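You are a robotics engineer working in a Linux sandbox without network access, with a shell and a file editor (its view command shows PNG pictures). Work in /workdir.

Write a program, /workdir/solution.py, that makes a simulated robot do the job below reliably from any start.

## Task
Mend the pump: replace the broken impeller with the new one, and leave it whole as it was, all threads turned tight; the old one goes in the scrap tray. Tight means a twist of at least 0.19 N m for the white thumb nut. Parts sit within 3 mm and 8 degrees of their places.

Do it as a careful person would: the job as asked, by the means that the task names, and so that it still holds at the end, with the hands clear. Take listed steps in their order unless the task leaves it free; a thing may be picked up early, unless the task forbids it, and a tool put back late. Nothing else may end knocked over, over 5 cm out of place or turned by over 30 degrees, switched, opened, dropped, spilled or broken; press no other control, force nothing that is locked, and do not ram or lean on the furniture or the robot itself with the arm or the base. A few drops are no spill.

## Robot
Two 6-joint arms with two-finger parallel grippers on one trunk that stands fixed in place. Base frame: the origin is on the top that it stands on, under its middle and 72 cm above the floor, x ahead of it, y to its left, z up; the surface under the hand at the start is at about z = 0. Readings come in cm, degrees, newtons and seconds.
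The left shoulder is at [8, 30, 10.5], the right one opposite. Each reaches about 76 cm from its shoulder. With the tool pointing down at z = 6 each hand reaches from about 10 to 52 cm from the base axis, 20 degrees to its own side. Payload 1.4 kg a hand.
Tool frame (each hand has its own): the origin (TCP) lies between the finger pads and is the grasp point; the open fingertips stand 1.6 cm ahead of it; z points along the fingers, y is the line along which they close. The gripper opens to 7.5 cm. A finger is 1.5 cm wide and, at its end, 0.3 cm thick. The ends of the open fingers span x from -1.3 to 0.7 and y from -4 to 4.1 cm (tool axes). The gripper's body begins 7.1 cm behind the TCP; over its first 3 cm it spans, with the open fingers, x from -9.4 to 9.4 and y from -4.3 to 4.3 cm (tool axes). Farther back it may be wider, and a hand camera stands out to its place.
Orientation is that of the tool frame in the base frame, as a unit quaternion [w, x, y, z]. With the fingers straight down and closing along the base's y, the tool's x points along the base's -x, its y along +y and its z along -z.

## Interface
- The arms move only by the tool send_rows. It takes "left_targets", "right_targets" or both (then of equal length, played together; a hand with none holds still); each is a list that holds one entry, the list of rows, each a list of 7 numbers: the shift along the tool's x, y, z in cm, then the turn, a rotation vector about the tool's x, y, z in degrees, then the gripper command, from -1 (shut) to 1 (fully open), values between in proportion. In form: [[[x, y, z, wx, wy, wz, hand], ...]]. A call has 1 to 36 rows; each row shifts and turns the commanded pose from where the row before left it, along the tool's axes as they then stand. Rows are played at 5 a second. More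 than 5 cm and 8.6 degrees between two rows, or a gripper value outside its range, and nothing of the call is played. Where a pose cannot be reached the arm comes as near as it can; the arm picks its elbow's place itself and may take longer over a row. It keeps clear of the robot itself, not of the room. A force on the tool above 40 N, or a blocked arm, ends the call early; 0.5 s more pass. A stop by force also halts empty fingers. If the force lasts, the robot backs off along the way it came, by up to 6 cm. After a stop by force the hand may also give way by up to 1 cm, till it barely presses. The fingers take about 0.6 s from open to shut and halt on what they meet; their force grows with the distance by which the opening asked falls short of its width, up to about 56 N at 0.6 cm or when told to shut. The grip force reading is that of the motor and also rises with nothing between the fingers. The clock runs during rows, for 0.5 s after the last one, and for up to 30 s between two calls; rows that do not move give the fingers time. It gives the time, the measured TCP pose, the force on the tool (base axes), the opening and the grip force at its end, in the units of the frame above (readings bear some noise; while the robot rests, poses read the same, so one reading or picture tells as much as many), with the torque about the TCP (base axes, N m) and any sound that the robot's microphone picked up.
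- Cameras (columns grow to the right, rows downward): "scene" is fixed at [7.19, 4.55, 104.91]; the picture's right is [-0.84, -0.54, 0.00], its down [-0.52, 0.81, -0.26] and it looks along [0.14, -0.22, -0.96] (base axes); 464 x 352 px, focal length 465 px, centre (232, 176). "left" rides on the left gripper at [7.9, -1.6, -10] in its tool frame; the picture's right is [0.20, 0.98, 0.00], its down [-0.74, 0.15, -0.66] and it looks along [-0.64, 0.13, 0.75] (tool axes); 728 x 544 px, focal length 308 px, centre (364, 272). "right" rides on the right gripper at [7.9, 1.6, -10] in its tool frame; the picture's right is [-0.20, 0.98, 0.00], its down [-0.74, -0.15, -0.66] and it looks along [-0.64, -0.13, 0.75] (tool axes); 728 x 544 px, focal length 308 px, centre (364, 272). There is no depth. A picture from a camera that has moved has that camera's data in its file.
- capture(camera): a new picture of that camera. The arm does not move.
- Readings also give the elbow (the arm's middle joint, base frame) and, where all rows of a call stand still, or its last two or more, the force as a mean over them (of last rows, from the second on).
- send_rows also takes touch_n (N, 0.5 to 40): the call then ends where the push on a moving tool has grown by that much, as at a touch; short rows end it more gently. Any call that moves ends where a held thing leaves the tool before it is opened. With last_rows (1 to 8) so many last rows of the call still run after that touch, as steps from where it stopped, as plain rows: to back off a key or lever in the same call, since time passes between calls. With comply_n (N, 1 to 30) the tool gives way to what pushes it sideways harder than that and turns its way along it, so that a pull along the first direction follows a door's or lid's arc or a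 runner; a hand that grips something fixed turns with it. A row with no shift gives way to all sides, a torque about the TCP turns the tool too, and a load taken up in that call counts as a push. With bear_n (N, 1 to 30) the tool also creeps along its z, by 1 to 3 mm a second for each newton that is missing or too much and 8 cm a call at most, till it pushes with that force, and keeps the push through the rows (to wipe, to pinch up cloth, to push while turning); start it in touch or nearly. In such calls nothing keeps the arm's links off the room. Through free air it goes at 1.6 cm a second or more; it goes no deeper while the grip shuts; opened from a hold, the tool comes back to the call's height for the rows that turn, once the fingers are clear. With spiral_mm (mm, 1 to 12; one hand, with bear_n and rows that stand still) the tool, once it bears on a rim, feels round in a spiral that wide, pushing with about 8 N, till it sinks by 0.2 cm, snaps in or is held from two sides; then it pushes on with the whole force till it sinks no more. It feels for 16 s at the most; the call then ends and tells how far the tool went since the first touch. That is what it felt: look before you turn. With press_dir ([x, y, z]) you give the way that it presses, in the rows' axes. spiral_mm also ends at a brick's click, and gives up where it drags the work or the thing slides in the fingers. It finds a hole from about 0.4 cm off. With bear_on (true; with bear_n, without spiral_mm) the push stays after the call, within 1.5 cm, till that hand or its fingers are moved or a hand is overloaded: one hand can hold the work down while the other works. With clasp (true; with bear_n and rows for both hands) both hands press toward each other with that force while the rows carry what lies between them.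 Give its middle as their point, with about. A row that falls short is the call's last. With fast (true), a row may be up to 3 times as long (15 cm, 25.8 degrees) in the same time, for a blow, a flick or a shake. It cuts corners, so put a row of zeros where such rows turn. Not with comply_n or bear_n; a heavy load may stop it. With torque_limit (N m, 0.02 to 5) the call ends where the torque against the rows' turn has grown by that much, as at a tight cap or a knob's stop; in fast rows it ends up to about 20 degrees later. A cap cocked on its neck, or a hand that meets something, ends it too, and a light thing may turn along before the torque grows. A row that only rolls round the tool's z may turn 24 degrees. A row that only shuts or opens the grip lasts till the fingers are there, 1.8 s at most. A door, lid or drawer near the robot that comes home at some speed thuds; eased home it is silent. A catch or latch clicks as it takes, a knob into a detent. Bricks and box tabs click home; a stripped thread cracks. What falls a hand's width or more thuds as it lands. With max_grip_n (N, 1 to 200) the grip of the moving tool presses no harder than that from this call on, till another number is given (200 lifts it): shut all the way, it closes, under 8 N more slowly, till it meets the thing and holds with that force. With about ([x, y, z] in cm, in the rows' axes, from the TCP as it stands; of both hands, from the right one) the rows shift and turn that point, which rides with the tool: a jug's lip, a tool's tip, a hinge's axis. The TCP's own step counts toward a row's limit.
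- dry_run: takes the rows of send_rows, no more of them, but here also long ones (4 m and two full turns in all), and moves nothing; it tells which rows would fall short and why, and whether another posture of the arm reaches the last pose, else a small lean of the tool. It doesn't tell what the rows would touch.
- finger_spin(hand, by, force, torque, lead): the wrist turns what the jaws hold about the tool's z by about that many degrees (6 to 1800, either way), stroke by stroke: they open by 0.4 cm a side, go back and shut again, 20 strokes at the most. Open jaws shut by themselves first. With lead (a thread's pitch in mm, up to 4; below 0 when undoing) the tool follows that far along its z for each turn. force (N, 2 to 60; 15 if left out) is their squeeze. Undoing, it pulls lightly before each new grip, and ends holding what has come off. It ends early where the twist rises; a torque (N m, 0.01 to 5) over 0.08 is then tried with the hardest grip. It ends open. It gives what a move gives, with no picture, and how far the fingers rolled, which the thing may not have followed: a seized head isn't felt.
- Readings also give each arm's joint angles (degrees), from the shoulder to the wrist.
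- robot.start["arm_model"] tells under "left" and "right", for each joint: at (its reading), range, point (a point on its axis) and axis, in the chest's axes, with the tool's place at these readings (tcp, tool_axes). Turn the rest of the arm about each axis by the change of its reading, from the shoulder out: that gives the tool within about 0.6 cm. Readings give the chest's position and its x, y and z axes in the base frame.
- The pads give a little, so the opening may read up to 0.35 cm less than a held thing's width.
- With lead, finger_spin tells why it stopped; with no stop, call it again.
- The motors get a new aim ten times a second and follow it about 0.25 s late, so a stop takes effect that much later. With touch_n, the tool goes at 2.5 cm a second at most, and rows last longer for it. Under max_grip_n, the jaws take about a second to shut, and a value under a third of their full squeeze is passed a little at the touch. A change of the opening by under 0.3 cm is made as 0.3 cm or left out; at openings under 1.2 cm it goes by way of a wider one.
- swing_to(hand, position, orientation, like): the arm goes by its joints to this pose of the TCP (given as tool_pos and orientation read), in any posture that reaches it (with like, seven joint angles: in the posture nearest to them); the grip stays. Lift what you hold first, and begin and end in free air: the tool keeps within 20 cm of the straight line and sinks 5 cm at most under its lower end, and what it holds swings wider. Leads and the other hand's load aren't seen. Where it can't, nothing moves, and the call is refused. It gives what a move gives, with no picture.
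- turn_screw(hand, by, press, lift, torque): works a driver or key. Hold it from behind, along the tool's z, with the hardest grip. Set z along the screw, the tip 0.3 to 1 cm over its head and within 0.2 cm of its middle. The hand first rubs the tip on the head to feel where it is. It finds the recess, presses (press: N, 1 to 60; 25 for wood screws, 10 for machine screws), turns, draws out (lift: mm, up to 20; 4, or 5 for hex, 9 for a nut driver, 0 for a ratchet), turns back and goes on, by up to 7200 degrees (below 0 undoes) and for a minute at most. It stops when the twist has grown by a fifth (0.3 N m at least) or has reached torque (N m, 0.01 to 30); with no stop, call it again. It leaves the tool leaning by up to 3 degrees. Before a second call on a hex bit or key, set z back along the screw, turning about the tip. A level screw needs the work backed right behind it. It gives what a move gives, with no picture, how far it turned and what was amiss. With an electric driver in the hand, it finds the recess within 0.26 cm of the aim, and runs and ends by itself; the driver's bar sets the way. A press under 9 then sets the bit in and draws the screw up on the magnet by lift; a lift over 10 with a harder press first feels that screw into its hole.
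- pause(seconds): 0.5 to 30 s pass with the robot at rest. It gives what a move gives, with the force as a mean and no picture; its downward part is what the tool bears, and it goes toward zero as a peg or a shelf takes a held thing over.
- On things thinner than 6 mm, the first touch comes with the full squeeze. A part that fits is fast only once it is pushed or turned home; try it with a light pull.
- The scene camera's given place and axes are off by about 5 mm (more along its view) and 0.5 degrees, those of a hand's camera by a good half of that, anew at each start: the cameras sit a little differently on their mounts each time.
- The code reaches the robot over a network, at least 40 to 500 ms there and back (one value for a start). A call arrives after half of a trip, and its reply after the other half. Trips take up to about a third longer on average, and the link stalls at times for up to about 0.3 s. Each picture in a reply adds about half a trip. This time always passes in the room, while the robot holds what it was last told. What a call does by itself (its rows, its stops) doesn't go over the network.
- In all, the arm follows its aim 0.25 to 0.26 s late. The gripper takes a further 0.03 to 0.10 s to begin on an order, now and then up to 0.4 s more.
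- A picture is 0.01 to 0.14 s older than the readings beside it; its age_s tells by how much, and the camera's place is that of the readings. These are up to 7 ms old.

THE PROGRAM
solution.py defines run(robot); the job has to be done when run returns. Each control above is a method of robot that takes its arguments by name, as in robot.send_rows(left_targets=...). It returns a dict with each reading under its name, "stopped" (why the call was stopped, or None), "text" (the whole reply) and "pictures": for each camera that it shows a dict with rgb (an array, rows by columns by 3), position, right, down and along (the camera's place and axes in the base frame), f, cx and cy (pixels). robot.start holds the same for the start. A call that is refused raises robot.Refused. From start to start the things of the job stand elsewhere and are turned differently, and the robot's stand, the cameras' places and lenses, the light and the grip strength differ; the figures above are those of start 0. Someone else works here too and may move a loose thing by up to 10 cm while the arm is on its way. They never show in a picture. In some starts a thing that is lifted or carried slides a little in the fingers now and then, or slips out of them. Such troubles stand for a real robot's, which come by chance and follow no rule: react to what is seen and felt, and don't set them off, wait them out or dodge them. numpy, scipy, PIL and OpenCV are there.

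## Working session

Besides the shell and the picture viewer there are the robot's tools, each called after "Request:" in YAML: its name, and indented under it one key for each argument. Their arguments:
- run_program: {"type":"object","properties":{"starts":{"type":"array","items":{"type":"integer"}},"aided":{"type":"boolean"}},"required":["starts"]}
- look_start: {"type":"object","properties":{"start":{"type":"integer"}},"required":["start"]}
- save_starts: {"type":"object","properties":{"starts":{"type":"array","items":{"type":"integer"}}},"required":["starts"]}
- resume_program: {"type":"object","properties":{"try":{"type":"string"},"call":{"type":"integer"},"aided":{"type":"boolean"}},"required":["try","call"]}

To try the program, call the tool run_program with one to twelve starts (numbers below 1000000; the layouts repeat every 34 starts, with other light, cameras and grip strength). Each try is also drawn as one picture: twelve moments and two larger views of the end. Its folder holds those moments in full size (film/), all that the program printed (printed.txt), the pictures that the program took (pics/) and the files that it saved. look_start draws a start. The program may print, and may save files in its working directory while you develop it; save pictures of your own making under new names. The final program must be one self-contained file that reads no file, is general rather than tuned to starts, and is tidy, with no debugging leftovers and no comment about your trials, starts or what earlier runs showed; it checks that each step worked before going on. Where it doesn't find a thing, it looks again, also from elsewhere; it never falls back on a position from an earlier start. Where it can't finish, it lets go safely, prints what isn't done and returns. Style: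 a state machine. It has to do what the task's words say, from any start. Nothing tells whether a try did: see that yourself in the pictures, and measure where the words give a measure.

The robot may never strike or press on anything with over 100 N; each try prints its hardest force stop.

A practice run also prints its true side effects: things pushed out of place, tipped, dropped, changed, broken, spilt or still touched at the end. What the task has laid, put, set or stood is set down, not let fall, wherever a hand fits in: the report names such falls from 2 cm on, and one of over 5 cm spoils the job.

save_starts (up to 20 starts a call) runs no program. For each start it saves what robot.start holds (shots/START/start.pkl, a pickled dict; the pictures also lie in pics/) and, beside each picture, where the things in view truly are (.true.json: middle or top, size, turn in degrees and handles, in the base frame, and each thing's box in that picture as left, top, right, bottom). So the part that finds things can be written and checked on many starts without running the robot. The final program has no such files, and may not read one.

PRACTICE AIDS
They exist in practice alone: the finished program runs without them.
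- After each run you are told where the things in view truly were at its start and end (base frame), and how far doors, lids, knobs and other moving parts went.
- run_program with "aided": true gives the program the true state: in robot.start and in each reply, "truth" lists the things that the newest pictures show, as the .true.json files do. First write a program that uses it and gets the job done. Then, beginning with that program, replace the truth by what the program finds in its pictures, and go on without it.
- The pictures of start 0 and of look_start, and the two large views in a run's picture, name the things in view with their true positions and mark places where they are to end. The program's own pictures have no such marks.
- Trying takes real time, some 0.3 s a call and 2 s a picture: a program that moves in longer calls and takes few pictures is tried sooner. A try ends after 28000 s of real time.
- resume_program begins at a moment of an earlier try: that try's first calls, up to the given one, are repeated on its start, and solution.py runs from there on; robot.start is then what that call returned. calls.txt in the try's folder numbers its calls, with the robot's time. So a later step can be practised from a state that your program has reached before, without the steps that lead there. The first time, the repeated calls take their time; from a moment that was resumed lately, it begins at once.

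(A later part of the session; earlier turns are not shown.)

Request:
run_program:
  starts: [414,415,419,420,422,423,426,427,428,430,431,432]
  aided: true

```text
start 414: the program ran to its end; ended at 1097 s after 481 calls; force stops 0; side effects: none; picture: runs/029_start414/film.png
truly, at the start (base frame, cm): drain pump body middle [20.2, -4.4, 5.2], turned -51.0 degrees; new impeller middle [24.9, 22.0, 1.9], turned -83.0 degrees; grey pump cover middle [21.0, -3.7, 10.0], turned -51.0 degrees; orange shaft cap middle [20.2, -4.4, 10.3], turned -51.0 degrees; white thumb nut middle [24.4, -1.0, 9.2], turned -51.0 degrees; white thumb nut middle [15.1, -2.5, 9.2], turned -51.0 degrees; white thumb nut middle [21.1, -9.7, 9.2], turned -51.0 degrees; scrap tray top [22.8, -29.8, 0.4], turned -96.0 degrees; blue spares tray middle [24.9, 22.0, 0.6], turned -83.0 degrees; scrap tray middle [22.8, -29.8, 1.3], turned -96.0 degrees; pump leaflet middle [59.7, -5.5, 13.3], turned -96.0 degrees
truly, at the end (base frame, cm): drain pump body middle [20.0, -4.6, 5.2], turned -50.0 degrees; new impeller middle [20.0, -4.7, 8.0], turned -110.0 degrees; grey pump cover middle [20.8, -4.1, 10.0], turned -50.0 degrees; orange shaft cap middle [20.0, -4.6, 10.3], turned -47.0 degrees; white thumb nut middle [24.1, -1.1, 9.2], turned -88.0 degrees; white thumb nut middle [14.9, -2.8, 9.2], turned -48.0 degrees; white thumb nut middle [20.9, -10.0, 9.2], turned -92.0 degrees; scrap tray middle [22.8, -29.8, 1.3], turned -96.0 degrees; blue spares tray middle [24.9, 22.0, 0.6], turned -83.0 degrees
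The pump is mended.

start 415: the program ran to its end; ended at 715 s after 273 calls; force stops 3, the hardest at 65 N; side effects: none; picture: runs/029_start415/film.png
truly, at the start (base frame, cm): drain pump body middle [29.8, -14.3, 5.2], turned -126.0 degrees; new impeller middle [23.8, 13.0, 1.9], turned -92.0 degrees; grey pump cover middle [30.7, -14.9, 10.0], turned -126.0 degrees; white thumb nut middle [34.2, -17.5, 9.2], turned -126.0 degrees; white thumb nut middle [30.4, -8.9, 9.2], turned -126.0 degrees; white thumb nut middle [24.9, -16.4, 9.2], turned -126.0 degrees; scrap tray top [25.5, -38.6, 0.4], turned -74.0 degrees; blue spares tray middle [23.8, 13.0, 0.6], turned -92.0 degrees; scrap tray middle [25.5, -38.6, 1.3], turned -74.0 degrees; pump leaflet middle [56.5, -11.7, 13.3], turned -78.0 degrees
truly, at the end (base frame, cm): drain pump body middle [39.3, -20.3, 5.9], turned -93.0 degrees; new impeller middle [23.8, 13.0, 1.9], turned -92.0 degrees; grey pump cover middle [17.2, -4.1, 2.1], turned -90.0 degrees; orange shaft cap middle [39.4, -19.8, 11.0], turned -111.0 degrees; white thumb nut middle [37.3, -26.8, 0.8], turned 163.0 degrees; white thumb nut middle [37.4, -34.1, 0.8], turned 104.0 degrees; white thumb nut middle [35.8, -1.2, 0.8], turned 106.0 degrees; broken impeller middle [39.3, -20.0, 8.7], turned -93.0 degrees; scrap tray top [25.5, -38.6, 0.4], turned -74.0 degrees; scrap tray middle [25.5, -38.6, 1.3], turned -74.0 degrees; blue spares tray middle [23.8, 13.0, 0.6], turned -92.0 degrees; pump leaflet middle [57.0, -11.5, 13.3], turned -78.0 degrees
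take_off_cap: the left camera does not find the pump's rim
take_off_cap: the fingers have missed the pump's rim
take_off_cap: the fingers have missed the pump's rim
take_off_cap: the left camera does not find the pump's rim
take_off_cap: the left arm was stopped: stopped in row 3 (left hand): the force on the tool passed its limit at 40 N (the readings are from after the stop); the commanded pose is now the measured one
take_off_cap: the left camera does not find the pump's rim
put_in_order: the right arm was stopped: stopped in row 13 (right hand): the force on the tool passed its limit at 58 N (the readings are from after the stop); the commanded pose is now the measured o
Stopped at take_off_cap. Not done: thumb nut 1, thumb nut 2, thumb nut 3, cover, cap, old impeller, new impeller.

start 419: the program ran to its end; ended at 1242 s after 455 calls; force stops 0; side effects: none; picture: runs/029_start419/film.png
truly, at the start (base frame, cm): drain pump body middle [24.1, -13.2, 5.2], turned -108.0 degrees; grey pump cover middle [25.2, -13.5, 10.0], turned -108.0 degrees; white thumb nut middle [29.3, -14.8, 9.2], turned -108.0 degrees; white thumb nut middle [23.0, -7.9, 9.2], turned -108.0 degrees; white thumb nut middle [20.1, -16.8, 9.2], turned -108.0 degrees; scrap tray top [22.2, -41.2, 0.4], turned -123.0 degrees; pump leaflet middle [57.0, -15.4, 13.3], turned -96.0 degrees; scrap tray middle [22.2, -41.2, 1.3], turned -123.0 degrees
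truly, at the end (base frame, cm): drain pump body middle [24.1, -13.1, 5.2], turned -108.0 degrees; new impeller middle [24.0, -13.1, 8.0], turned -107.0 degrees; grey pump cover middle [25.1, -13.4, 10.0], turned -107.0 degrees; white thumb nut middle [29.2, -14.7, 9.2], turned -130.0 degrees; white thumb nut middle [22.9, -7.8, 9.2], turned -133.0 degrees; white thumb nut middle [20.1, -16.7, 9.2], turned -141.0 degrees; broken impeller middle [24.1, -42.1, 1.9], turned -145.0 degrees; scrap tray top [22.2, -41.2, 0.4], turned -123.0 degrees; scrap tray middle [22.2, -41.2, 1.3], turned -123.0 degrees; blue spares tray middle [23.9, 13.0, 0.6], turned -92.0 degrees; pump leaflet middle [57.0, -15.4, 13.3], turned -96.0 degrees
The pump is mended.

start 420: the program ran to its end; ended at 1139 s after 487 calls; force stops 0; side effects: none; picture: runs/029_start420/film.png
truly, at the start (base frame, cm): drain pump body middle [32.4, -14.6, 5.2], turned -112.0 degrees; new impeller middle [24.9, 13.6, 1.9], turned -84.0 degrees; grey pump cover middle [33.4, -15.0, 10.0], turned -112.0 degrees; orange shaft cap middle [32.4, -14.6, 10.3], turned -112.0 degrees; white thumb nut middle [37.4, -16.7, 9.2], turned -112.0 degrees; white thumb nut middle [31.6, -9.3, 9.2], turned -112.0 degrees; white thumb nut middle [28.1, -17.9, 9.2], turned -112.0 degrees; blue spares tray middle [24.9, 13.6, 0.6], turned -84.0 degrees; pump leaflet middle [56.5, -14.6, 13.3], turned -84.0 degrees; scrap tray middle [25.0, -41.9, 1.3], turned -79.0 degrees
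truly, at the end (base frame, cm): drain pump body middle [31.9, -14.6, 5.2], turned -112.0 degrees; new impeller middle [31.8, -14.6, 8.0], turned -111.0 degrees; grey pump cover middle [32.8, -15.0, 10.0], turned -112.0 degrees; orange shaft cap middle [31.9, -14.6, 10.3], turned -113.0 degrees; white thumb nut middle [36.9, -16.6, 9.2], turned -49.0 degrees; white thumb nut middle [31.1, -9.2, 9.2], turned 179.0 degrees; white thumb nut middle [27.6, -17.9, 9.2], turned -149.0 degrees; broken impeller middle [25.2, -41.1, 1.9], turned -174.0 degrees; scrap tray top [25.0, -41.9, 0.4], turned -79.0 degrees; scrap tray middle [25.0, -41.9, 1.3], turned -79.0 degrees; blue spares tray middle [24.9, 13.6, 0.6], turned -84.0 degrees; pump leaflet middle [56.5, -14.6, 13.3], turned -84.0 degrees
The pump is mended.

start 422: the program ran to its end; ended at 1134 s after 493 calls; force stops 0; side effects: none; picture: runs/029_start422/film.png
truly, at the start (base frame, cm): drain pump body middle [24.9, -6.7, 5.2], turned -65.0 degrees; new impeller middle [24.7, 23.0, 1.9], turned -108.0 degrees; grey pump cover middle [25.9, -6.2, 10.0], turned -65.0 degrees; white thumb nut middle [29.8, -4.4, 9.2], turned -65.0 degrees; white thumb nut middle [20.5, -3.6, 9.2], turned -65.0 degrees; white thumb nut middle [24.4, -12.0, 9.2], turned -65.0 degrees; scrap tray top [23.5, -28.2, 0.4], turned -100.0 degrees; blue spares tray middle [24.7, 23.0, 0.6], turned -108.0 degrees; scrap tray middle [23.5, -28.2, 1.3], turned -100.0 degrees; pump leaflet middle [57.8, -2.7, 13.3], turned -83.0 degrees
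truly, at the end (base frame, cm): drain pump body middle [24.6, -6.7, 5.2], turned -64.0 degrees; new impeller middle [24.6, -6.7, 8.0], turned -124.0 degrees; grey pump cover middle [25.6, -6.3, 10.0], turned -65.0 degrees; white thumb nut middle [29.5, -4.4, 9.2], turned 51.0 degrees; white thumb nut middle [20.2, -3.6, 9.2], turned -100.0 degrees; white thumb nut middle [24.2, -12.1, 9.2], turned -86.0 degrees; scrap tray middle [23.5, -28.2, 1.3], turned -100.0 degrees; blue spares tray middle [24.7, 23.0, 0.6], turned -108.0 degrees
screw_on_nut: the right arm was stopped: right hand out of reach, approached as far as the arm can
The pump is mended.

start 423: the program ran to its end; ended at 1240 s after 496 calls; force stops 0; side effects: none; picture: runs/029_start423/film.png
truly, at the start (base frame, cm): drain pump body middle [29.3, -15.1, 5.2], turned -100.0 degrees; new impeller middle [26.0, 13.8, 1.9], turned -102.0 degrees; grey pump cover middle [30.4, -15.3, 10.0], turned -100.0 degrees; orange shaft cap middle [29.3, -15.1, 10.3], turned -100.0 degrees; white thumb nut middle [34.7, -16.0, 9.2], turned -100.0 degrees; white thumb nut middle [27.5, -10.0, 9.2], turned -100.0 degrees; white thumb nut middle [25.9, -19.2, 9.2], turned -100.0 degrees; blue spares tray middle [26.0, 13.8, 0.6], turned -102.0 degrees; pump leaflet middle [58.6, -15.3, 13.3], turned -86.0 degrees; scrap tray middle [22.1, -41.3, 1.3], turned -83.0 degrees
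truly, at the end (base frame, cm): drain pump body middle [37.0, -15.4, 5.2], turned 140.0 degrees; new impeller middle [36.9, -15.3, 8.0], turned 139.0 degrees; grey pump cover middle [36.2, -16.2, 10.0], turned 139.0 degrees; orange shaft cap middle [37.0, -15.4, 10.3], turned 139.0 degrees; white thumb nut middle [33.5, -19.5, 9.2], turned 114.0 degrees; white thumb nut middle [42.3, -16.3, 9.2], turned -87.0 degrees; white thumb nut middle [35.1, -10.3, 9.2], turned 92.0 degrees; broken impeller middle [22.1, -40.4, 1.9], turned 117.0 degrees; scrap tray middle [22.1, -41.3, 1.3], turned -83.0 degrees; blue spares tray middle [26.0, 13.8, 0.6], turned -102.0 degrees; pump leaflet middle [58.6, -15.3, 13.3], turned -86.0 degrees
take_off_nut: the pump is not where it was
fit_cap: the cap is not where it was
The pump is mended.

start 426: the program ran to its end; ended at 1287 s after 486 calls; force stops 0; side effects: none; picture: runs/029_start426/film.png
truly, at the start (base frame, cm): drain pump body middle [32.5, -6.5, 5.2], turned -49.0 degrees; new impeller middle [24.6, 17.9, 1.9], turned -90.0 degrees; grey pump cover middle [33.4, -5.8, 10.0], turned -49.0 degrees; orange shaft cap middle [32.5, -6.5, 10.3], turned -49.0 degrees; white thumb nut middle [36.6, -2.9, 9.2], turned -49.0 degrees; white thumb nut middle [27.4, -4.7, 9.2], turned -49.0 degrees; white thumb nut middle [33.5, -11.8, 9.2], turned -49.0 degrees; scrap tray top [23.5, -34.9, 0.4], turned -74.0 degrees; blue spares tray middle [24.6, 17.9, 0.6], turned -90.0 degrees; scrap tray middle [23.5, -34.9, 1.3], turned -74.0 degrees; pump leaflet middle [57.5, -8.0, 13.3], turned -88.0 degrees
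truly, at the end (base frame, cm): drain pump body middle [32.0, -6.4, 5.2], turned -49.0 degrees; new impeller middle [32.0, -6.4, 8.0], turned -169.0 degrees; grey pump cover middle [32.7, -5.8, 10.0], turned -49.0 degrees; orange shaft cap middle [32.0, -6.4, 10.3], turned -56.0 degrees; white thumb nut middle [36.0, -2.8, 9.2], turned -35.0 degrees; white thumb nut middle [26.8, -4.6, 9.2], turned -73.0 degrees; white thumb nut middle [33.0, -11.7, 9.2], turned -88.0 degrees; broken impeller middle [23.8, -34.2, 1.9], turned -44.0 degrees; scrap tray top [23.5, -34.9, 0.4], turned -74.0 degrees; scrap tray middle [23.5, -34.9, 1.3], turned -74.0 degrees; blue spares tray middle [24.6, 17.9, 0.6], turned -90.0 degrees; pump leaflet middle [57.5, -8.0, 13.3], turned -88.0 degrees
The pump is mended.

start 427: the program ran to its end; ended at 1182 s after 459 calls; force stops 0; side effects: none; picture: runs/029_start427/film.png
truly, at the start (base frame, cm): drain pump body middle [22.6, -17.3, 5.2], turned -24.0 degrees; new impeller middle [24.4, 14.2, 1.9], turned -105.0 degrees; grey pump cover middle [23.0, -16.3, 10.0], turned -24.0 degrees; orange shaft cap middle [22.6, -17.3, 10.3], turned -24.0 degrees; white thumb nut middle [24.7, -12.4, 9.2], turned -24.0 degrees; white thumb nut middle [17.2, -17.9, 9.2], turned -24.0 degrees; white thumb nut middle [25.8, -21.7, 9.2], turned -24.0 degrees; scrap tray top [22.3, -40.5, 0.4], turned -90.0 degrees; blue spares tray middle [24.4, 14.2, 0.6], turned -105.0 degrees; scrap tray middle [22.3, -40.5, 1.3], turned -90.0 degrees; pump leaflet middle [58.3, -11.9, 13.3], turned -95.0 degrees
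truly, at the end (base frame, cm): drain pump body middle [22.3, -17.5, 5.2], turned -21.0 degrees; new impeller middle [22.2, -17.5, 8.0], turned -143.0 degrees; grey pump cover middle [22.7, -16.5, 10.0], turned -21.0 degrees; orange shaft cap middle [22.3, -17.5, 10.3], turned -22.0 degrees; white thumb nut middle [24.2, -12.5, 9.2], turned -51.0 degrees; white thumb nut middle [16.9, -18.3, 9.2], turned 15.0 degrees; white thumb nut middle [25.6, -21.7, 9.2], turned -37.0 degrees; scrap tray middle [22.3, -40.5, 1.3], turned -90.0 degrees; blue spares tray middle [24.4, 14.2, 0.6], turned -105.0 degrees; pump leaflet middle [58.3, -11.9, 13.3], turned -95.0 degrees
The pump is mended.

start 428: the program ran to its end; ended at 1953 s after 841 calls; force stops 0; side effects: none; picture: runs/029_start428/film.png
truly, at the start (base frame, cm): drain pump body middle [20.9, -7.8, 5.2], turned -129.0 degrees; new impeller middle [23.9, 18.1, 1.9], turned -92.0 degrees; grey pump cover middle [21.7, -8.5, 10.0], turned -129.0 degrees; white thumb nut middle [25.1, -11.2, 9.2], turned -129.0 degrees; white thumb nut middle [21.8, -2.5, 9.2], turned -129.0 degrees; white thumb nut middle [15.8, -9.7, 9.2], turned -129.0 degrees; scrap tray top [21.9, -34.4, 0.4], turned -96.0 degrees; blue spares tray middle [23.9, 18.1, 0.6], turned -92.0 degrees; scrap tray middle [21.9, -34.4, 1.3], turned -96.0 degrees; pump leaflet middle [56.6, -8.6, 13.3], turned -94.0 degrees
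truly, at the end (base frame, cm): drain pump body middle [24.0, -5.7, 5.2], turned -168.0 degrees; new impeller middle [24.0, -5.7, 8.0], turned -49.0 degrees; grey pump cover middle [24.2, -6.8, 10.0], turned -168.0 degrees; orange shaft cap middle [24.0, -5.7, 10.3], turned -168.0 degrees; white thumb nut middle [25.1, -11.0, 9.2], turned 156.0 degrees; white thumb nut middle [28.1, -2.1, 9.2], turned 153.0 degrees; white thumb nut middle [31.9, -23.8, 0.8], turned -92.0 degrees; broken impeller middle [21.8, -33.3, 1.9], turned -173.0 degrees; scrap tray top [21.9, -34.5, 0.4], turned -96.0 degrees; scrap tray middle [21.9, -34.5, 1.3], turned -96.0 degrees; blue spares tray middle [23.9, 18.1, 0.6], turned -92.0 degrees; pump leaflet middle [56.6, -8.6, 13.3], turned -94.0 degrees
take_off_nut: the pump is not where it was
take_off_nut: the thumb nut 3 slipped out of the fingers
screw_on_nut: the thumb nut 3 does not stand still and upright
screw_on_nut: the thumb nut 3 does not stand still and upright
screw_on_nut: the thumb nut 3 does not stand still and upright
screw_on_nut: the thumb nut 3 does not stand still and upright
screw_on_nut: the thumb nut 3 does not stand still and upright
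screw_on_nut: the thumb nut 3 does not stand still and upright
screw_on_nut: the thumb nut 3 does not stand still and upright
Stopped at screw_on_nut. Not done: thumb nut 3.

start 430: the program ran to its end; ended at 1243 s after 519 calls; force stops 0; side effects: none; picture: runs/029_start430/film.png
truly, at the start (base frame, cm): drain pump body middle [18.1, -3.3, 5.2], turned -57.0 degrees; new impeller middle [26.1, 27.1, 1.9], turned -90.0 degrees; grey pump cover middle [19.0, -2.7, 10.0], turned -57.0 degrees; orange shaft cap middle [18.1, -3.3, 10.3], turned -57.0 degrees; white thumb nut middle [22.6, -0.3, 9.2], turned -57.0 degrees; white thumb nut middle [13.2, -0.8, 9.2], turned -57.0 degrees; white thumb nut middle [18.4, -8.7, 9.2], turned -57.0 degrees; scrap tray top [23.3, -23.6, 0.4], turned -93.0 degrees; blue spares tray middle [26.1, 27.1, 0.6], turned -90.0 degrees; scrap tray middle [23.3, -23.6, 1.3], turned -93.0 degrees; pump leaflet middle [56.2, -0.7, 13.3], turned -94.0 degrees
truly, at the end (base frame, cm): drain pump body middle [18.0, -3.5, 5.2], turned -55.0 degrees; new impeller middle [18.0, -3.5, 8.0], turned -117.0 degrees; grey pump cover middle [18.9, -3.0, 10.0], turned -56.0 degrees; orange shaft cap middle [18.0, -3.5, 10.3], turned -44.0 degrees; white thumb nut middle [22.4, -0.4, 9.2], turned -114.0 degrees; white thumb nut middle [13.1, -1.2, 9.2], turned -62.0 degrees; white thumb nut middle [18.4, -8.9, 9.2], turned -100.0 degrees; broken impeller middle [23.4, -23.1, 1.9], turned -36.0 degrees; scrap tray top [23.3, -23.6, 0.4], turned -93.0 degrees; blue spares tray middle [26.1, 27.1, 0.6], turned -90.0 degrees; scrap tray middle [23.3, -23.6, 1.3], turned -93.0 degrees
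The pump is mended.

start 431: the program ran to its end; ended at 1296 s after 511 calls; force stops 0; side effects: none; picture: runs/029_start431/film.png
truly, at the start (base frame, cm): drain pump body middle [22.1, -9.5, 5.2], turned -42.0 degrees; new impeller middle [26.1, 19.2, 1.9], turned -92.0 degrees; grey pump cover middle [22.8, -8.7, 10.0], turned -42.0 degrees; white thumb nut middle [25.7, -5.5, 9.2], turned -42.0 degrees; white thumb nut middle [16.8, -8.3, 9.2], turned -42.0 degrees; white thumb nut middle [23.8, -14.6, 9.2], turned -42.0 degrees; scrap tray top [25.8, -33.6, 0.4], turned -82.0 degrees; blue spares tray middle [26.1, 19.2, 0.6], turned -92.0 degrees; scrap tray middle [25.8, -33.6, 1.3], turned -82.0 degrees; pump leaflet middle [56.0, -7.1, 13.3], turned -83.0 degrees
truly, at the end (base frame, cm): drain pump body middle [21.5, -10.1, 5.2], turned -37.0 degrees; new impeller middle [21.5, -10.1, 8.0], turned -97.0 degrees; grey pump cover middle [22.1, -9.4, 10.0], turned -38.0 degrees; orange shaft cap middle [21.5, -10.1, 10.3], turned -48.0 degrees; white thumb nut middle [24.7, -5.8, 9.2], turned -79.0 degrees; white thumb nut middle [16.1, -9.4, 9.2], turned -2.0 degrees; white thumb nut middle [23.6, -15.1, 9.2], turned -68.0 degrees; broken impeller middle [25.9, -33.1, 1.9], turned -59.0 degrees; scrap tray top [25.8, -33.6, 0.4], turned -82.0 degrees; scrap tray middle [25.8, -33.6, 1.3], turned -82.0 degrees; blue spares tray middle [26.1, 19.2, 0.6], turned -92.0 degrees; pump leaflet middle [56.0, -7.1, 13.3], turned -83.0 degrees
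screw_on_nut: the right arm was stopped: right hand out of reach, approached as far as the arm can
The pump is mended.

start 432: the program ran to its end; ended at 1365 s after 505 calls; force stops 0; side effects: none; picture: runs/029_start432/film.png
truly, at the start (base frame, cm): drain pump body middle [30.6, -9.2, 5.2], turned -99.0 degrees; new impeller middle [25.8, 24.1, 1.9], turned -88.0 degrees; grey pump cover middle [31.7, -9.3, 10.0], turned -99.0 degrees; orange shaft cap middle [30.6, -9.2, 10.3], turned -99.0 degrees; white thumb nut middle [35.9, -10.0, 9.2], turned -99.0 degrees; white thumb nut middle [28.7, -4.1, 9.2], turned -99.0 degrees; white thumb nut middle [27.2, -13.3, 9.2], turned -99.0 degrees; scrap tray top [24.9, -29.6, 0.4], turned -82.0 degrees; blue spares tray middle [25.8, 24.1, 0.6], turned -88.0 degrees; scrap tray middle [24.9, -29.6, 1.3], turned -82.0 degrees; pump leaflet middle [58.7, -5.4, 13.3], turned -89.0 degrees
truly, at the end (base frame, cm): drain pump body middle [30.2, -9.1, 5.2], turned -98.0 degrees; grey pump cover middle [31.2, -9.3, 10.0], turned -99.0 degrees; orange shaft cap middle [30.2, -9.1, 10.3], turned -100.0 degrees; white thumb nut middle [35.6, -9.9, 9.2], turned -144.0 degrees; white thumb nut middle [28.2, -4.1, 9.2], turned -136.0 degrees; white thumb nut middle [26.9, -13.4, 9.2], turned -141.0 degrees; broken impeller middle [24.7, -29.5, 1.9], turned -76.0 degrees; scrap tray top [24.9, -29.6, 0.4], turned -82.0 degrees; scrap tray middle [24.9, -29.6, 1.3], turned -82.0 degrees; blue spares tray middle [25.8, 24.1, 0.6], turned -88.0 degrees
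fetch_spare: the new impeller slipped out of the fingers
take_off_nut: the fingers did not get thumb nut 1
The pump is mended.
```

```bash
cd /workdir && ls && wc -l src/*.py && ls runs | tail -15
```

```text
build.sh
dev
old
pics
runs
shots
solution.py
src
start0
   112 src/a_geometry.py
   337 src/b_vision.py
    96 src/c_shapes.py
   236 src/d_arm.py
   253 src/e_bench.py
   257 src/f1_mover.py
   276 src/f2_handler.py
   403 src/f3_fitter.py
   256 src/g_job.py
  2226 total
027_start3
028_start0
028_start3
029_start414
029_start415
029_start419
029_start420
029_start422
029_start423
029_start426
029_start427
029_start428
029_start430
029_start431
029_start432
```

```bash
cd /workdir && cat runs/029_start415/log.txt | cut -c1-220 | tail -90; ls runs/029_start415 | head -80
```

```text
  #134 t=411.0 drawn (29.83 -14.44 10.20 | -0.9 0.6 32.9) lag=[0.29 0.09 0.53] F=[ -2.9  -2.7 -18. ] Tz=-0.01 gap=1.58   | body[29.5,-14.6,5.2]y-125t0 cap[29.5,-14.6,10.3]y-125t1 bro[29.5,-14.6,8.0]y-125t0
  #135 t=412.3 drawn (29.73 -14.50 10.32 | -1.1 0.9 32.9) lag=[0.4  0.14 0.56] F=[ -3.3  -2.9 -18.2] Tz=0.02 gap=1.58   | body[29.4,-14.7,5.3]y-125t1 cap[29.5,-14.7,10.4]y-125t2 bro[29.4,-14.7,8.1]y-125t1
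  #139 see aside 0.39 n=249 (28.86 -18.16 2.69 | -1.6 -2.2 -122.4) | 
  #139   off by [-1.51 -3.67  2.65 -1.64 -2.14  2.63]
take_off_cap: the left camera does not find the pump's rim
== back_off #142 t=413.9
== put_in_order #144 t=440.5
== take_off_cap #144 t=440.5
  #147 see pump 0.89 n=211 (29.58 -14.58 0.01 | -0.0 0.3 -125.2) | body[29.4,-14.7,5.2]y-125t0 cap[29.4,-14.7,10.3]y-131t0 bro[29.4,-14.8,8.0]y-125t0
  #149 see pump 0.85 n=210 (29.61 -14.58 0.02 | 0.0 0.2 -125.1) | body[29.4,-14.7,5.2]y-125t0 cap[29.4,-14.7,10.3]y-131t0 bro[29.4,-14.8,8.0]y-125t0
  #152 t=451.6 shut (29.67 -14.65 9.91 | 0.1 -0.0 32.9) lag=[ 0.05  0.06 -0.16] F=[0.5 1.1 2.1] Tz=-0.06 gap=1.55   | body[29.4,-14.7,5.2]y-125t0 cap[29.4,-14.7,10.3]y-131t0 bro[29.4,-14.8,8.0]y-125t0
  #153 t=453.5 drawn (29.35 -14.85 10.08 | -0.5 1.0 32.8) lag=[0.33 0.2  0.51] F=[ -2.9  -2.5 -19.8] Tz=-0.01 gap=1.55   | body[29.0,-15.0,5.2]y-125t0 cap[29.0,-15.0,10.3]y-131t1 bro[29.0,-15.0,8.0]y-125t0
  #157 see aside 0.55 n=238 (28.35 -16.33 3.28 | -2.2 -1.8 -124.7) | body[29.0,-14.9,5.2]y-125t0 cap[29.0,-14.9,10.3]y-131t0 bro[29.0,-15.0,8.0]y-125t0
  #157   off by [-1.55 -1.43  3.25 -2.25 -1.8   0.4 ]
  #159 holding (array([ 0.02, -0.81, -0.35,  0.69,  0.12,  0.04]), array([-0.1,  0.2,  1.9]))
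  #160 holding (array([-0.05, -1.05, -0.49, -0.46, -0.08, -0.06]), array([ 0.7, -0.6,  3.9]))
  #161 holding (array([-0.1 , -1.16, -0.69, -1.87, -0.23, -0.15]), array([ 0. , -0.5,  4. ]))
  #162 holding (array([-0.18, -1.25, -0.8 , -3.3 , -0.31, -0.08]), array([ 1. , -0.9,  3.8]))
  #163 holding (array([-0.15, -1.42, -1.02, -4.73, -0.37, -0.1 ]), array([ 1.6, -0.6,  5. ]))
  #164 holding (array([-0.12, -1.58, -1.2 , -6.42, -0.41, -0.36]), array([0.5, 0.6, 8.1]))
  #165 holding (array([-0.2 , -1.74, -1.4 , -7.66, -0.36, -0.43]), array([0.1, 0.4, 9.1]))
  #166 holding (array([-0.1 , -3.33, -1.54, -5.98,  0.12, -1.49]), array([1.9, 0.5, 7.7]))
take_off_cap: the fingers have missed the pump's rim
== back_off #169 t=455.1
== put_in_order #171 t=498.8
== take_off_cap #171 t=498.8
  #174 see pump 0.90 n=208 (29.12 -15.06 -0.00 | -0.1 0.1 -124.8) | body[28.9,-15.2,5.2]y-125t0 cap[28.9,-15.2,10.3]y-132t0 bro[28.9,-15.2,8.0]y-125t0
  #176 see pump 0.85 n=210 (29.19 -15.12 0.02 | -0.1 0.2 -125.2) | body[28.9,-15.2,5.2]y-125t0 cap[28.9,-15.2,10.3]y-132t0 bro[28.9,-15.2,8.0]y-125t0
  #179 t=510.1 shut (29.28 -15.05 9.98 | 0.1 -0.3 32.9) lag=[-0.1  -0.05 -0.26] F=[-2.9 -1.   1.1] Tz=-0.03 gap=1.55   | body[28.9,-15.2,5.2]y-125t0 cap[28.9,-15.2,10.3]y-132t0 bro[28.9,-15.2,8.0]y-125t0
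  #180 t=511.9 drawn (29.04 -15.19 10.19 | -0.4 0.5 33.0) lag=[0.25 0.14 0.48] F=[ -3.7  -2.3 -20.2] Tz=-0.02 gap=1.55   | body[28.6,-15.4,5.2]y-125t0 cap[28.6,-15.4,10.3]y-132t1 bro[28.6,-15.4,8.1]y-125t0
  #181 t=513.2 drawn (29.02 -15.21 10.26 | -0.5 0.5 32.9) lag=[0.27 0.16 0.55] F=[ -2.1  -2.6 -19.9] Tz=0.01 gap=1.55   | body[28.6,-15.4,5.3]y-125t1 cap[28.6,-15.4,10.4]y-132t1 bro[28.6,-15.4,8.1]y-125t1
  #185 see aside 0.69 n=233 (27.93 -16.89 3.26 | -3.5 -1.3 -125.2) | body[28.6,-15.3,5.2]y-125t0 cap[28.6,-15.3,10.3]y-132t0 bro[28.6,-15.4,8.0]y-125t0
  #185   off by [-1.47 -1.29  3.23 -3.46 -1.3  -0.04]
  #187 holding (array([-0.66, -0.91, -0.44, -0.01, -0.54, -0.64]), array([-1.1, -0.4,  3. ]))
  #188 holding (array([-0.78, -1.03, -0.55, -1.51, -0.86, -0.71]), array([ 1.2, -0.2,  3.3]))
  #189 holding (array([-0.72, -1.17, -0.8 , -2.79, -0.8 , -0.61]), array([ 1.4, -0.5,  4.4]))
  #190 holding (array([-0.85, -1.29, -0.97, -4.03, -0.91, -0.65]), array([ 0.8, -1.1,  6. ]))
  #191 holding (array([-0.84, -1.42, -1.18, -5.56, -0.93, -0.51]), array([ 2.4, -2. ,  7. ]))
  #192 holding (array([-0.75, -1.59, -1.44, -6.83, -0.8 , -0.5 ]), array([1. , 0.4, 7.7]))
  #193 holding (array([-0.63, -2.16, -1.65, -7.48, -0.59, -0.93]), array([1.2, 0.4, 9.3]))
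  #194 holding (array([-0.52, -3.53, -1.81, -6.22, -0.38, -2.34]), array([ 2.4,  0.5, 10.6]))
take_off_cap: the fingers have missed the pump's rim
== back_off #197 t=514.8
== put_in_order #199 t=557.8
== take_off_cap #199 t=557.8
  #202 see pump 0.90 n=211 (28.87 -15.44 0.02 | -0.0 0.1 -123.3) | body[28.6,-15.6,5.2]y-123t0 cap[28.6,-15.6,10.3]y-132t0 bro[28.6,-15.6,8.0]y-123t0
  #204 see pump 0.85 n=211 (28.87 -15.46 0.02 | -0.1 0.3 -123.4) | body[28.6,-15.6,5.2]y-123t0 cap[28.6,-15.6,10.3]y-132t0 bro[28.6,-15.6,8.0]y-123t0
  #206 t=567.5 shut (28.90 -15.41 10.04 | -0.2 -0.2 32.7) lag=[ 0.09  0.03 -0.02] F=[ 0.1  0.  -0.3] Tz=0.04 gap=1.55   | body[28.6,-15.6,5.2]y-123t0 cap[28.6,-15.6,10.3]y-132t0 bro[28.6,-15.6,8.0]y-123t0
  #207 t=569.1 drawn (28.53 -15.74 10.21 | -0.8 0.7 32.7) lag=[0.37 0.32 0.51] F=[ -3.8  -2.4 -18.5] Tz=-0.01 gap=1.55   | body[28.1,-15.9,5.2]y-123t0 cap[28.2,-15.9,10.3]y-132t1 bro[28.1,-15.9,8.1]y-123t0
  #211 see aside 0.37 n=241 (27.42 -19.40 2.84 | -1.9 -2.5 -119.2) | 
  #211   off by [-1.84 -3.68  2.81 -1.98 -2.47  4.17]
  #214 trim [-1.07  0.04  0.25 -0.74 -1.98 -1.33]
take_off_cap: the left camera does not find the pump's rim
== back_off #214 t=570.8
== put_in_order #216 t=596.0
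== take_off_cap #216 t=596.0
  #219 see pump 0.87 n=208 (28.19 -15.99 -0.00 | -0.1 0.2 -123.6) | body[27.9,-16.0,5.2]y-123t0 cap[27.9,-16.0,10.3]y-132t0 bro[27.8,-16.0,8.0]y-123t0
  #221 see pump 0.89 n=212 (28.17 -15.97 0.02 | -0.1 0.1 -123.5) | body[27.9,-16.0,5.2]y-123t0 cap[27.9,-16.0,10.3]y-132t0 bro[27.8,-16.0,8.0]y-123t0
  #224 t=607.1 shut (28.13 -15.91 9.84 | 0.2 -0.2 32.5) lag=[-0.13 -0.11 -0.18] F=[1.7 2.1 0.8] Tz=0.02 gap=1.55   | body[27.9,-16.0,5.2]y-123t0 cap[27.9,-16.0,10.3]y-132t0 bro[27.8,-16.0,8.0]y-123t0
  #225 t=608.9 drawn (27.94 -16.11 10.14 | -0.1 0.5 32.4) lag=[0.19 0.2  0.38] F=[ -2.6  -0.8 -20.7] Tz=-0.03 gap=1.55   | body[27.6,-16.2,5.3]y-123t1 cap[27.6,-16.2,10.5]y-132t1 bro[27.5,-16.2,8.2]y-123t1
  #229 see aside 0.73 n=238 (26.99 -17.63 3.34 | -3.6 -1.4 -123.0) | body[27.6,-16.1,5.2]y-123t0 cap[27.6,-16.1,10.3]y-132t1 bro[27.5,-16.1,8.0]y-123t0
  #229   off by [-1.39 -1.16  3.31 -3.64 -1.37  0.53]
  #231 holding (array([ 0.12, -0.79, -0.23,  0.47,  0.14, -0.06]), array([-0.1,  0.1,  2.3]))
  #232 holding (array([ 0.05, -0.99, -0.34, -0.83, -0.08, -0.17]), array([-0.2, -1. ,  3.5]))
  #233 holding (array([ 0.08, -1.08, -0.5 , -2.07, -0.03, -0.22]), array([ 0. , -0.3,  3.7]))
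  #234 holding (array([-0.08, -1.22, -0.64, -3.65, -0.4 , -0.21]), array([ 1.5, -1.4,  5.6]))
  #235 holding (array([-0.14, -1.33, -0.74, -5.12, -0.34, -0.31]), array([ 3.6, -3.1,  5.8]))
  #236 holding (array([-0.15, -1.53, -1.13, -6.48, -0.45, -0.2 ]), array([ 1.6, -1.5,  6.9]))
  #237 holding (array([-0.11, -1.69, -1.46, -7.75, -0.17, -0.53]), array([-0.4, -0.7,  8.5]))
take_off_cap: the left arm was stopped: stopped in row 3 (left hand): the force on the tool passed its limit at 40 N (the readings are from after the stop); the commanded pose is now the measured one
== back_off #241 t=610.6
== put_in_order #243 t=650.9
== take_off_cap #243 t=650.9
  #246 see pump 0.89 n=197 (27.28 -16.43 -0.01 | -0.1 -0.0 -123.2) | body[27.0,-16.5,5.2]y-123t0 cap[27.0,-16.5,10.3]y-133t0 bro[26.9,-16.5,8.0]y-123t0
  #248 see pump 0.89 n=208 (27.23 -16.43 0.01 | -0.1 0.2 -123.1) | body[27.0,-16.5,5.2]y-123t0 cap[27.0,-16.5,10.3]y-133t0 bro[26.9,-16.5,8.0]y-123t0
  #250 see pump 0.85 n=211 (27.23 -16.46 0.01 | -0.1 0.2 -123.4) | body[27.0,-16.5,5.2]y-123t0 cap[27.0,-16.5,10.3]y-133t0 bro[26.9,-16.5,8.0]y-123t0
  #253 t=664.7 shut (27.33 -16.40 10.03 | 0.2 -0.4 32.3) lag=[-0.36 -0.27 -0.34] F=[0.3 1.  2.3] Tz=0.01 gap=1.55  {'stops so far': '1, the hardest at 40 N'} | body[27.0,-16.5,5.2]y-123t0 cap[27.0,-16.5,10.3]y-133t0 bro[
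  #254 t=666.8 drawn (27.40 -16.37 10.32 | 0.1 -0.2 32.2) lag=[-0.06 -0.03  0.39] F=[ -1.2  -0.7 -20.4] Tz=-0.03 gap=1.55  {'stops so far': '1, the hardest at 40 N'} | body[27.0,-16.5,5.3]y-124t1 cap[27.0,-16.6,10.4]y-13
  #255 t=668.0 drawn (27.36 -16.38 10.51 | 0.1 -0.2 32.3) lag=[-0.02 -0.02  0.36] F=[ -2.7  -1.1 -19.6] Tz=0.02 gap=1.55  {'stops so far': '1, the hardest at 40 N'} | body[27.0,-16.5,5.5]y-123t1 cap[26.9,-16.6,10.6]y-133
  #259 see aside 0.33 n=240 (26.09 -20.03 2.85 | -1.1 -1.0 -125.4) | 
  #259   off by [-1.32 -3.43  2.84 -1.11 -1.05 -2.04]
take_off_cap: the left camera does not find the pump's rim
== back_off #262 t=669.7
== put_in_order #263 t=692.0
put_in_order: the right arm was stopped: stopped in row 13 (right hand): the force on the tool passed its limit at 58 N (the readings are from after the stop); the commanded pose is now the measured one
== give_up #264 t=695.3
  #267 t=700.5 touch (40.04 -19.76 10.57 | 2.4 2.6 53.9) lag=[0. 0. 0.] F=[-3.5 -1.1  0.7] Tz=0.03 gap=1.58 stopped in row 3 (right hand): the force on the tool changed by as muc {'stops so far': '3, the hardest at 65 N'
  #268 t=701.7 touch (40.14 -19.74 10.60 | 2.2 2.6 53.9) lag=[0. 0. 0.] F=[-3.9 -0.9 -1.7] Tz=0.02 gap=1.58 stopped in row 3 (right hand): the force on the tool changed by as muc {'stops so far': '3, the hardest at 65 N'
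  #269 t=703.1 touch (40.17 -19.81 10.61 | 2.2 2.4 53.9) lag=[0. 0. 0.] F=[ 0.1 -0.6  2.3] Tz=0.04 gap=1.56 stopped in row 4 (right hand): the force on the tool changed by as muc {'stops so far': '3, the hardest at 65 N'
Stopped at take_off_cap. Not done: thumb nut 1, thumb nut 2, thumb nut 3, cover, cap, old impeller, new impeller.
calls.pk
calls.txt
film
film.png
log.txt
pics
printed.txt
solution.py
state_000_survey.pk
state_001_get_ready.pk
state_011_fetch_spare.pk
state_011_put_in_order.pk
state_011_take_off_nut.pk
state_044_take_off_nut.pk
state_077_take_off_nut.pk
state_110_take_off_cover.pk
state_110_take_off_nut.pk
state_126_take_off_cap.pk
state_142_back_off.pk
state_144_put_in_order.pk
state_144_take_off_cap.pk
state_169_back_off.pk
state_171_put_in_order.pk
state_171_take_off_cap.pk
state_197_back_off.pk
state_199_put_in_order.pk
state_199_take_off_cap.pk
state_214_back_off.pk
state_216_put_in_order.pk
state_216_take_off_cap.pk
state_241_back_off.pk
state_243_put_in_order.pk
state_243_take_off_cap.pk
state_262_back_off.pk
state_263_put_in_order.pk
state_264_give_up.pk
v007_first.pkl
v007_first.png
v009_first.pkl
v009_first.png
v011_first.pkl
v011_first.png
v014_pump.pkl
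v014_pump.png
v019_pump.pkl
v019_pump.png
v025_pump.pkl
v025_pump.png
v031_pump.pkl
v031_pump.png
v040_load.pkl
v040_load.png
v044_thumb_nut_1.pkl
v044_thumb_nut_1.png
v047_pump.pkl
v047_pump.png
v052_pump.pkl
v052_pump.png
v058_pump.pkl
v058_pump.png
v064_pump.pkl
v064_pump.png
v073_load.pkl
v073_load.png
v077_thumb_nut_2.pkl
v077_thumb_nut_2.png
v080_pump.pkl
v080_pump.png
v085_pump.pkl
v085_pump.png
v091_pump.pkl
v091_pump.png
v097_pump.pkl
v097_pump.png
v106_load.pkl
v106_load.png
v110_thumb_nut_3.pkl
v110_thumb_nut_3.png
v113_pump.pkl
v113_pump.png
```

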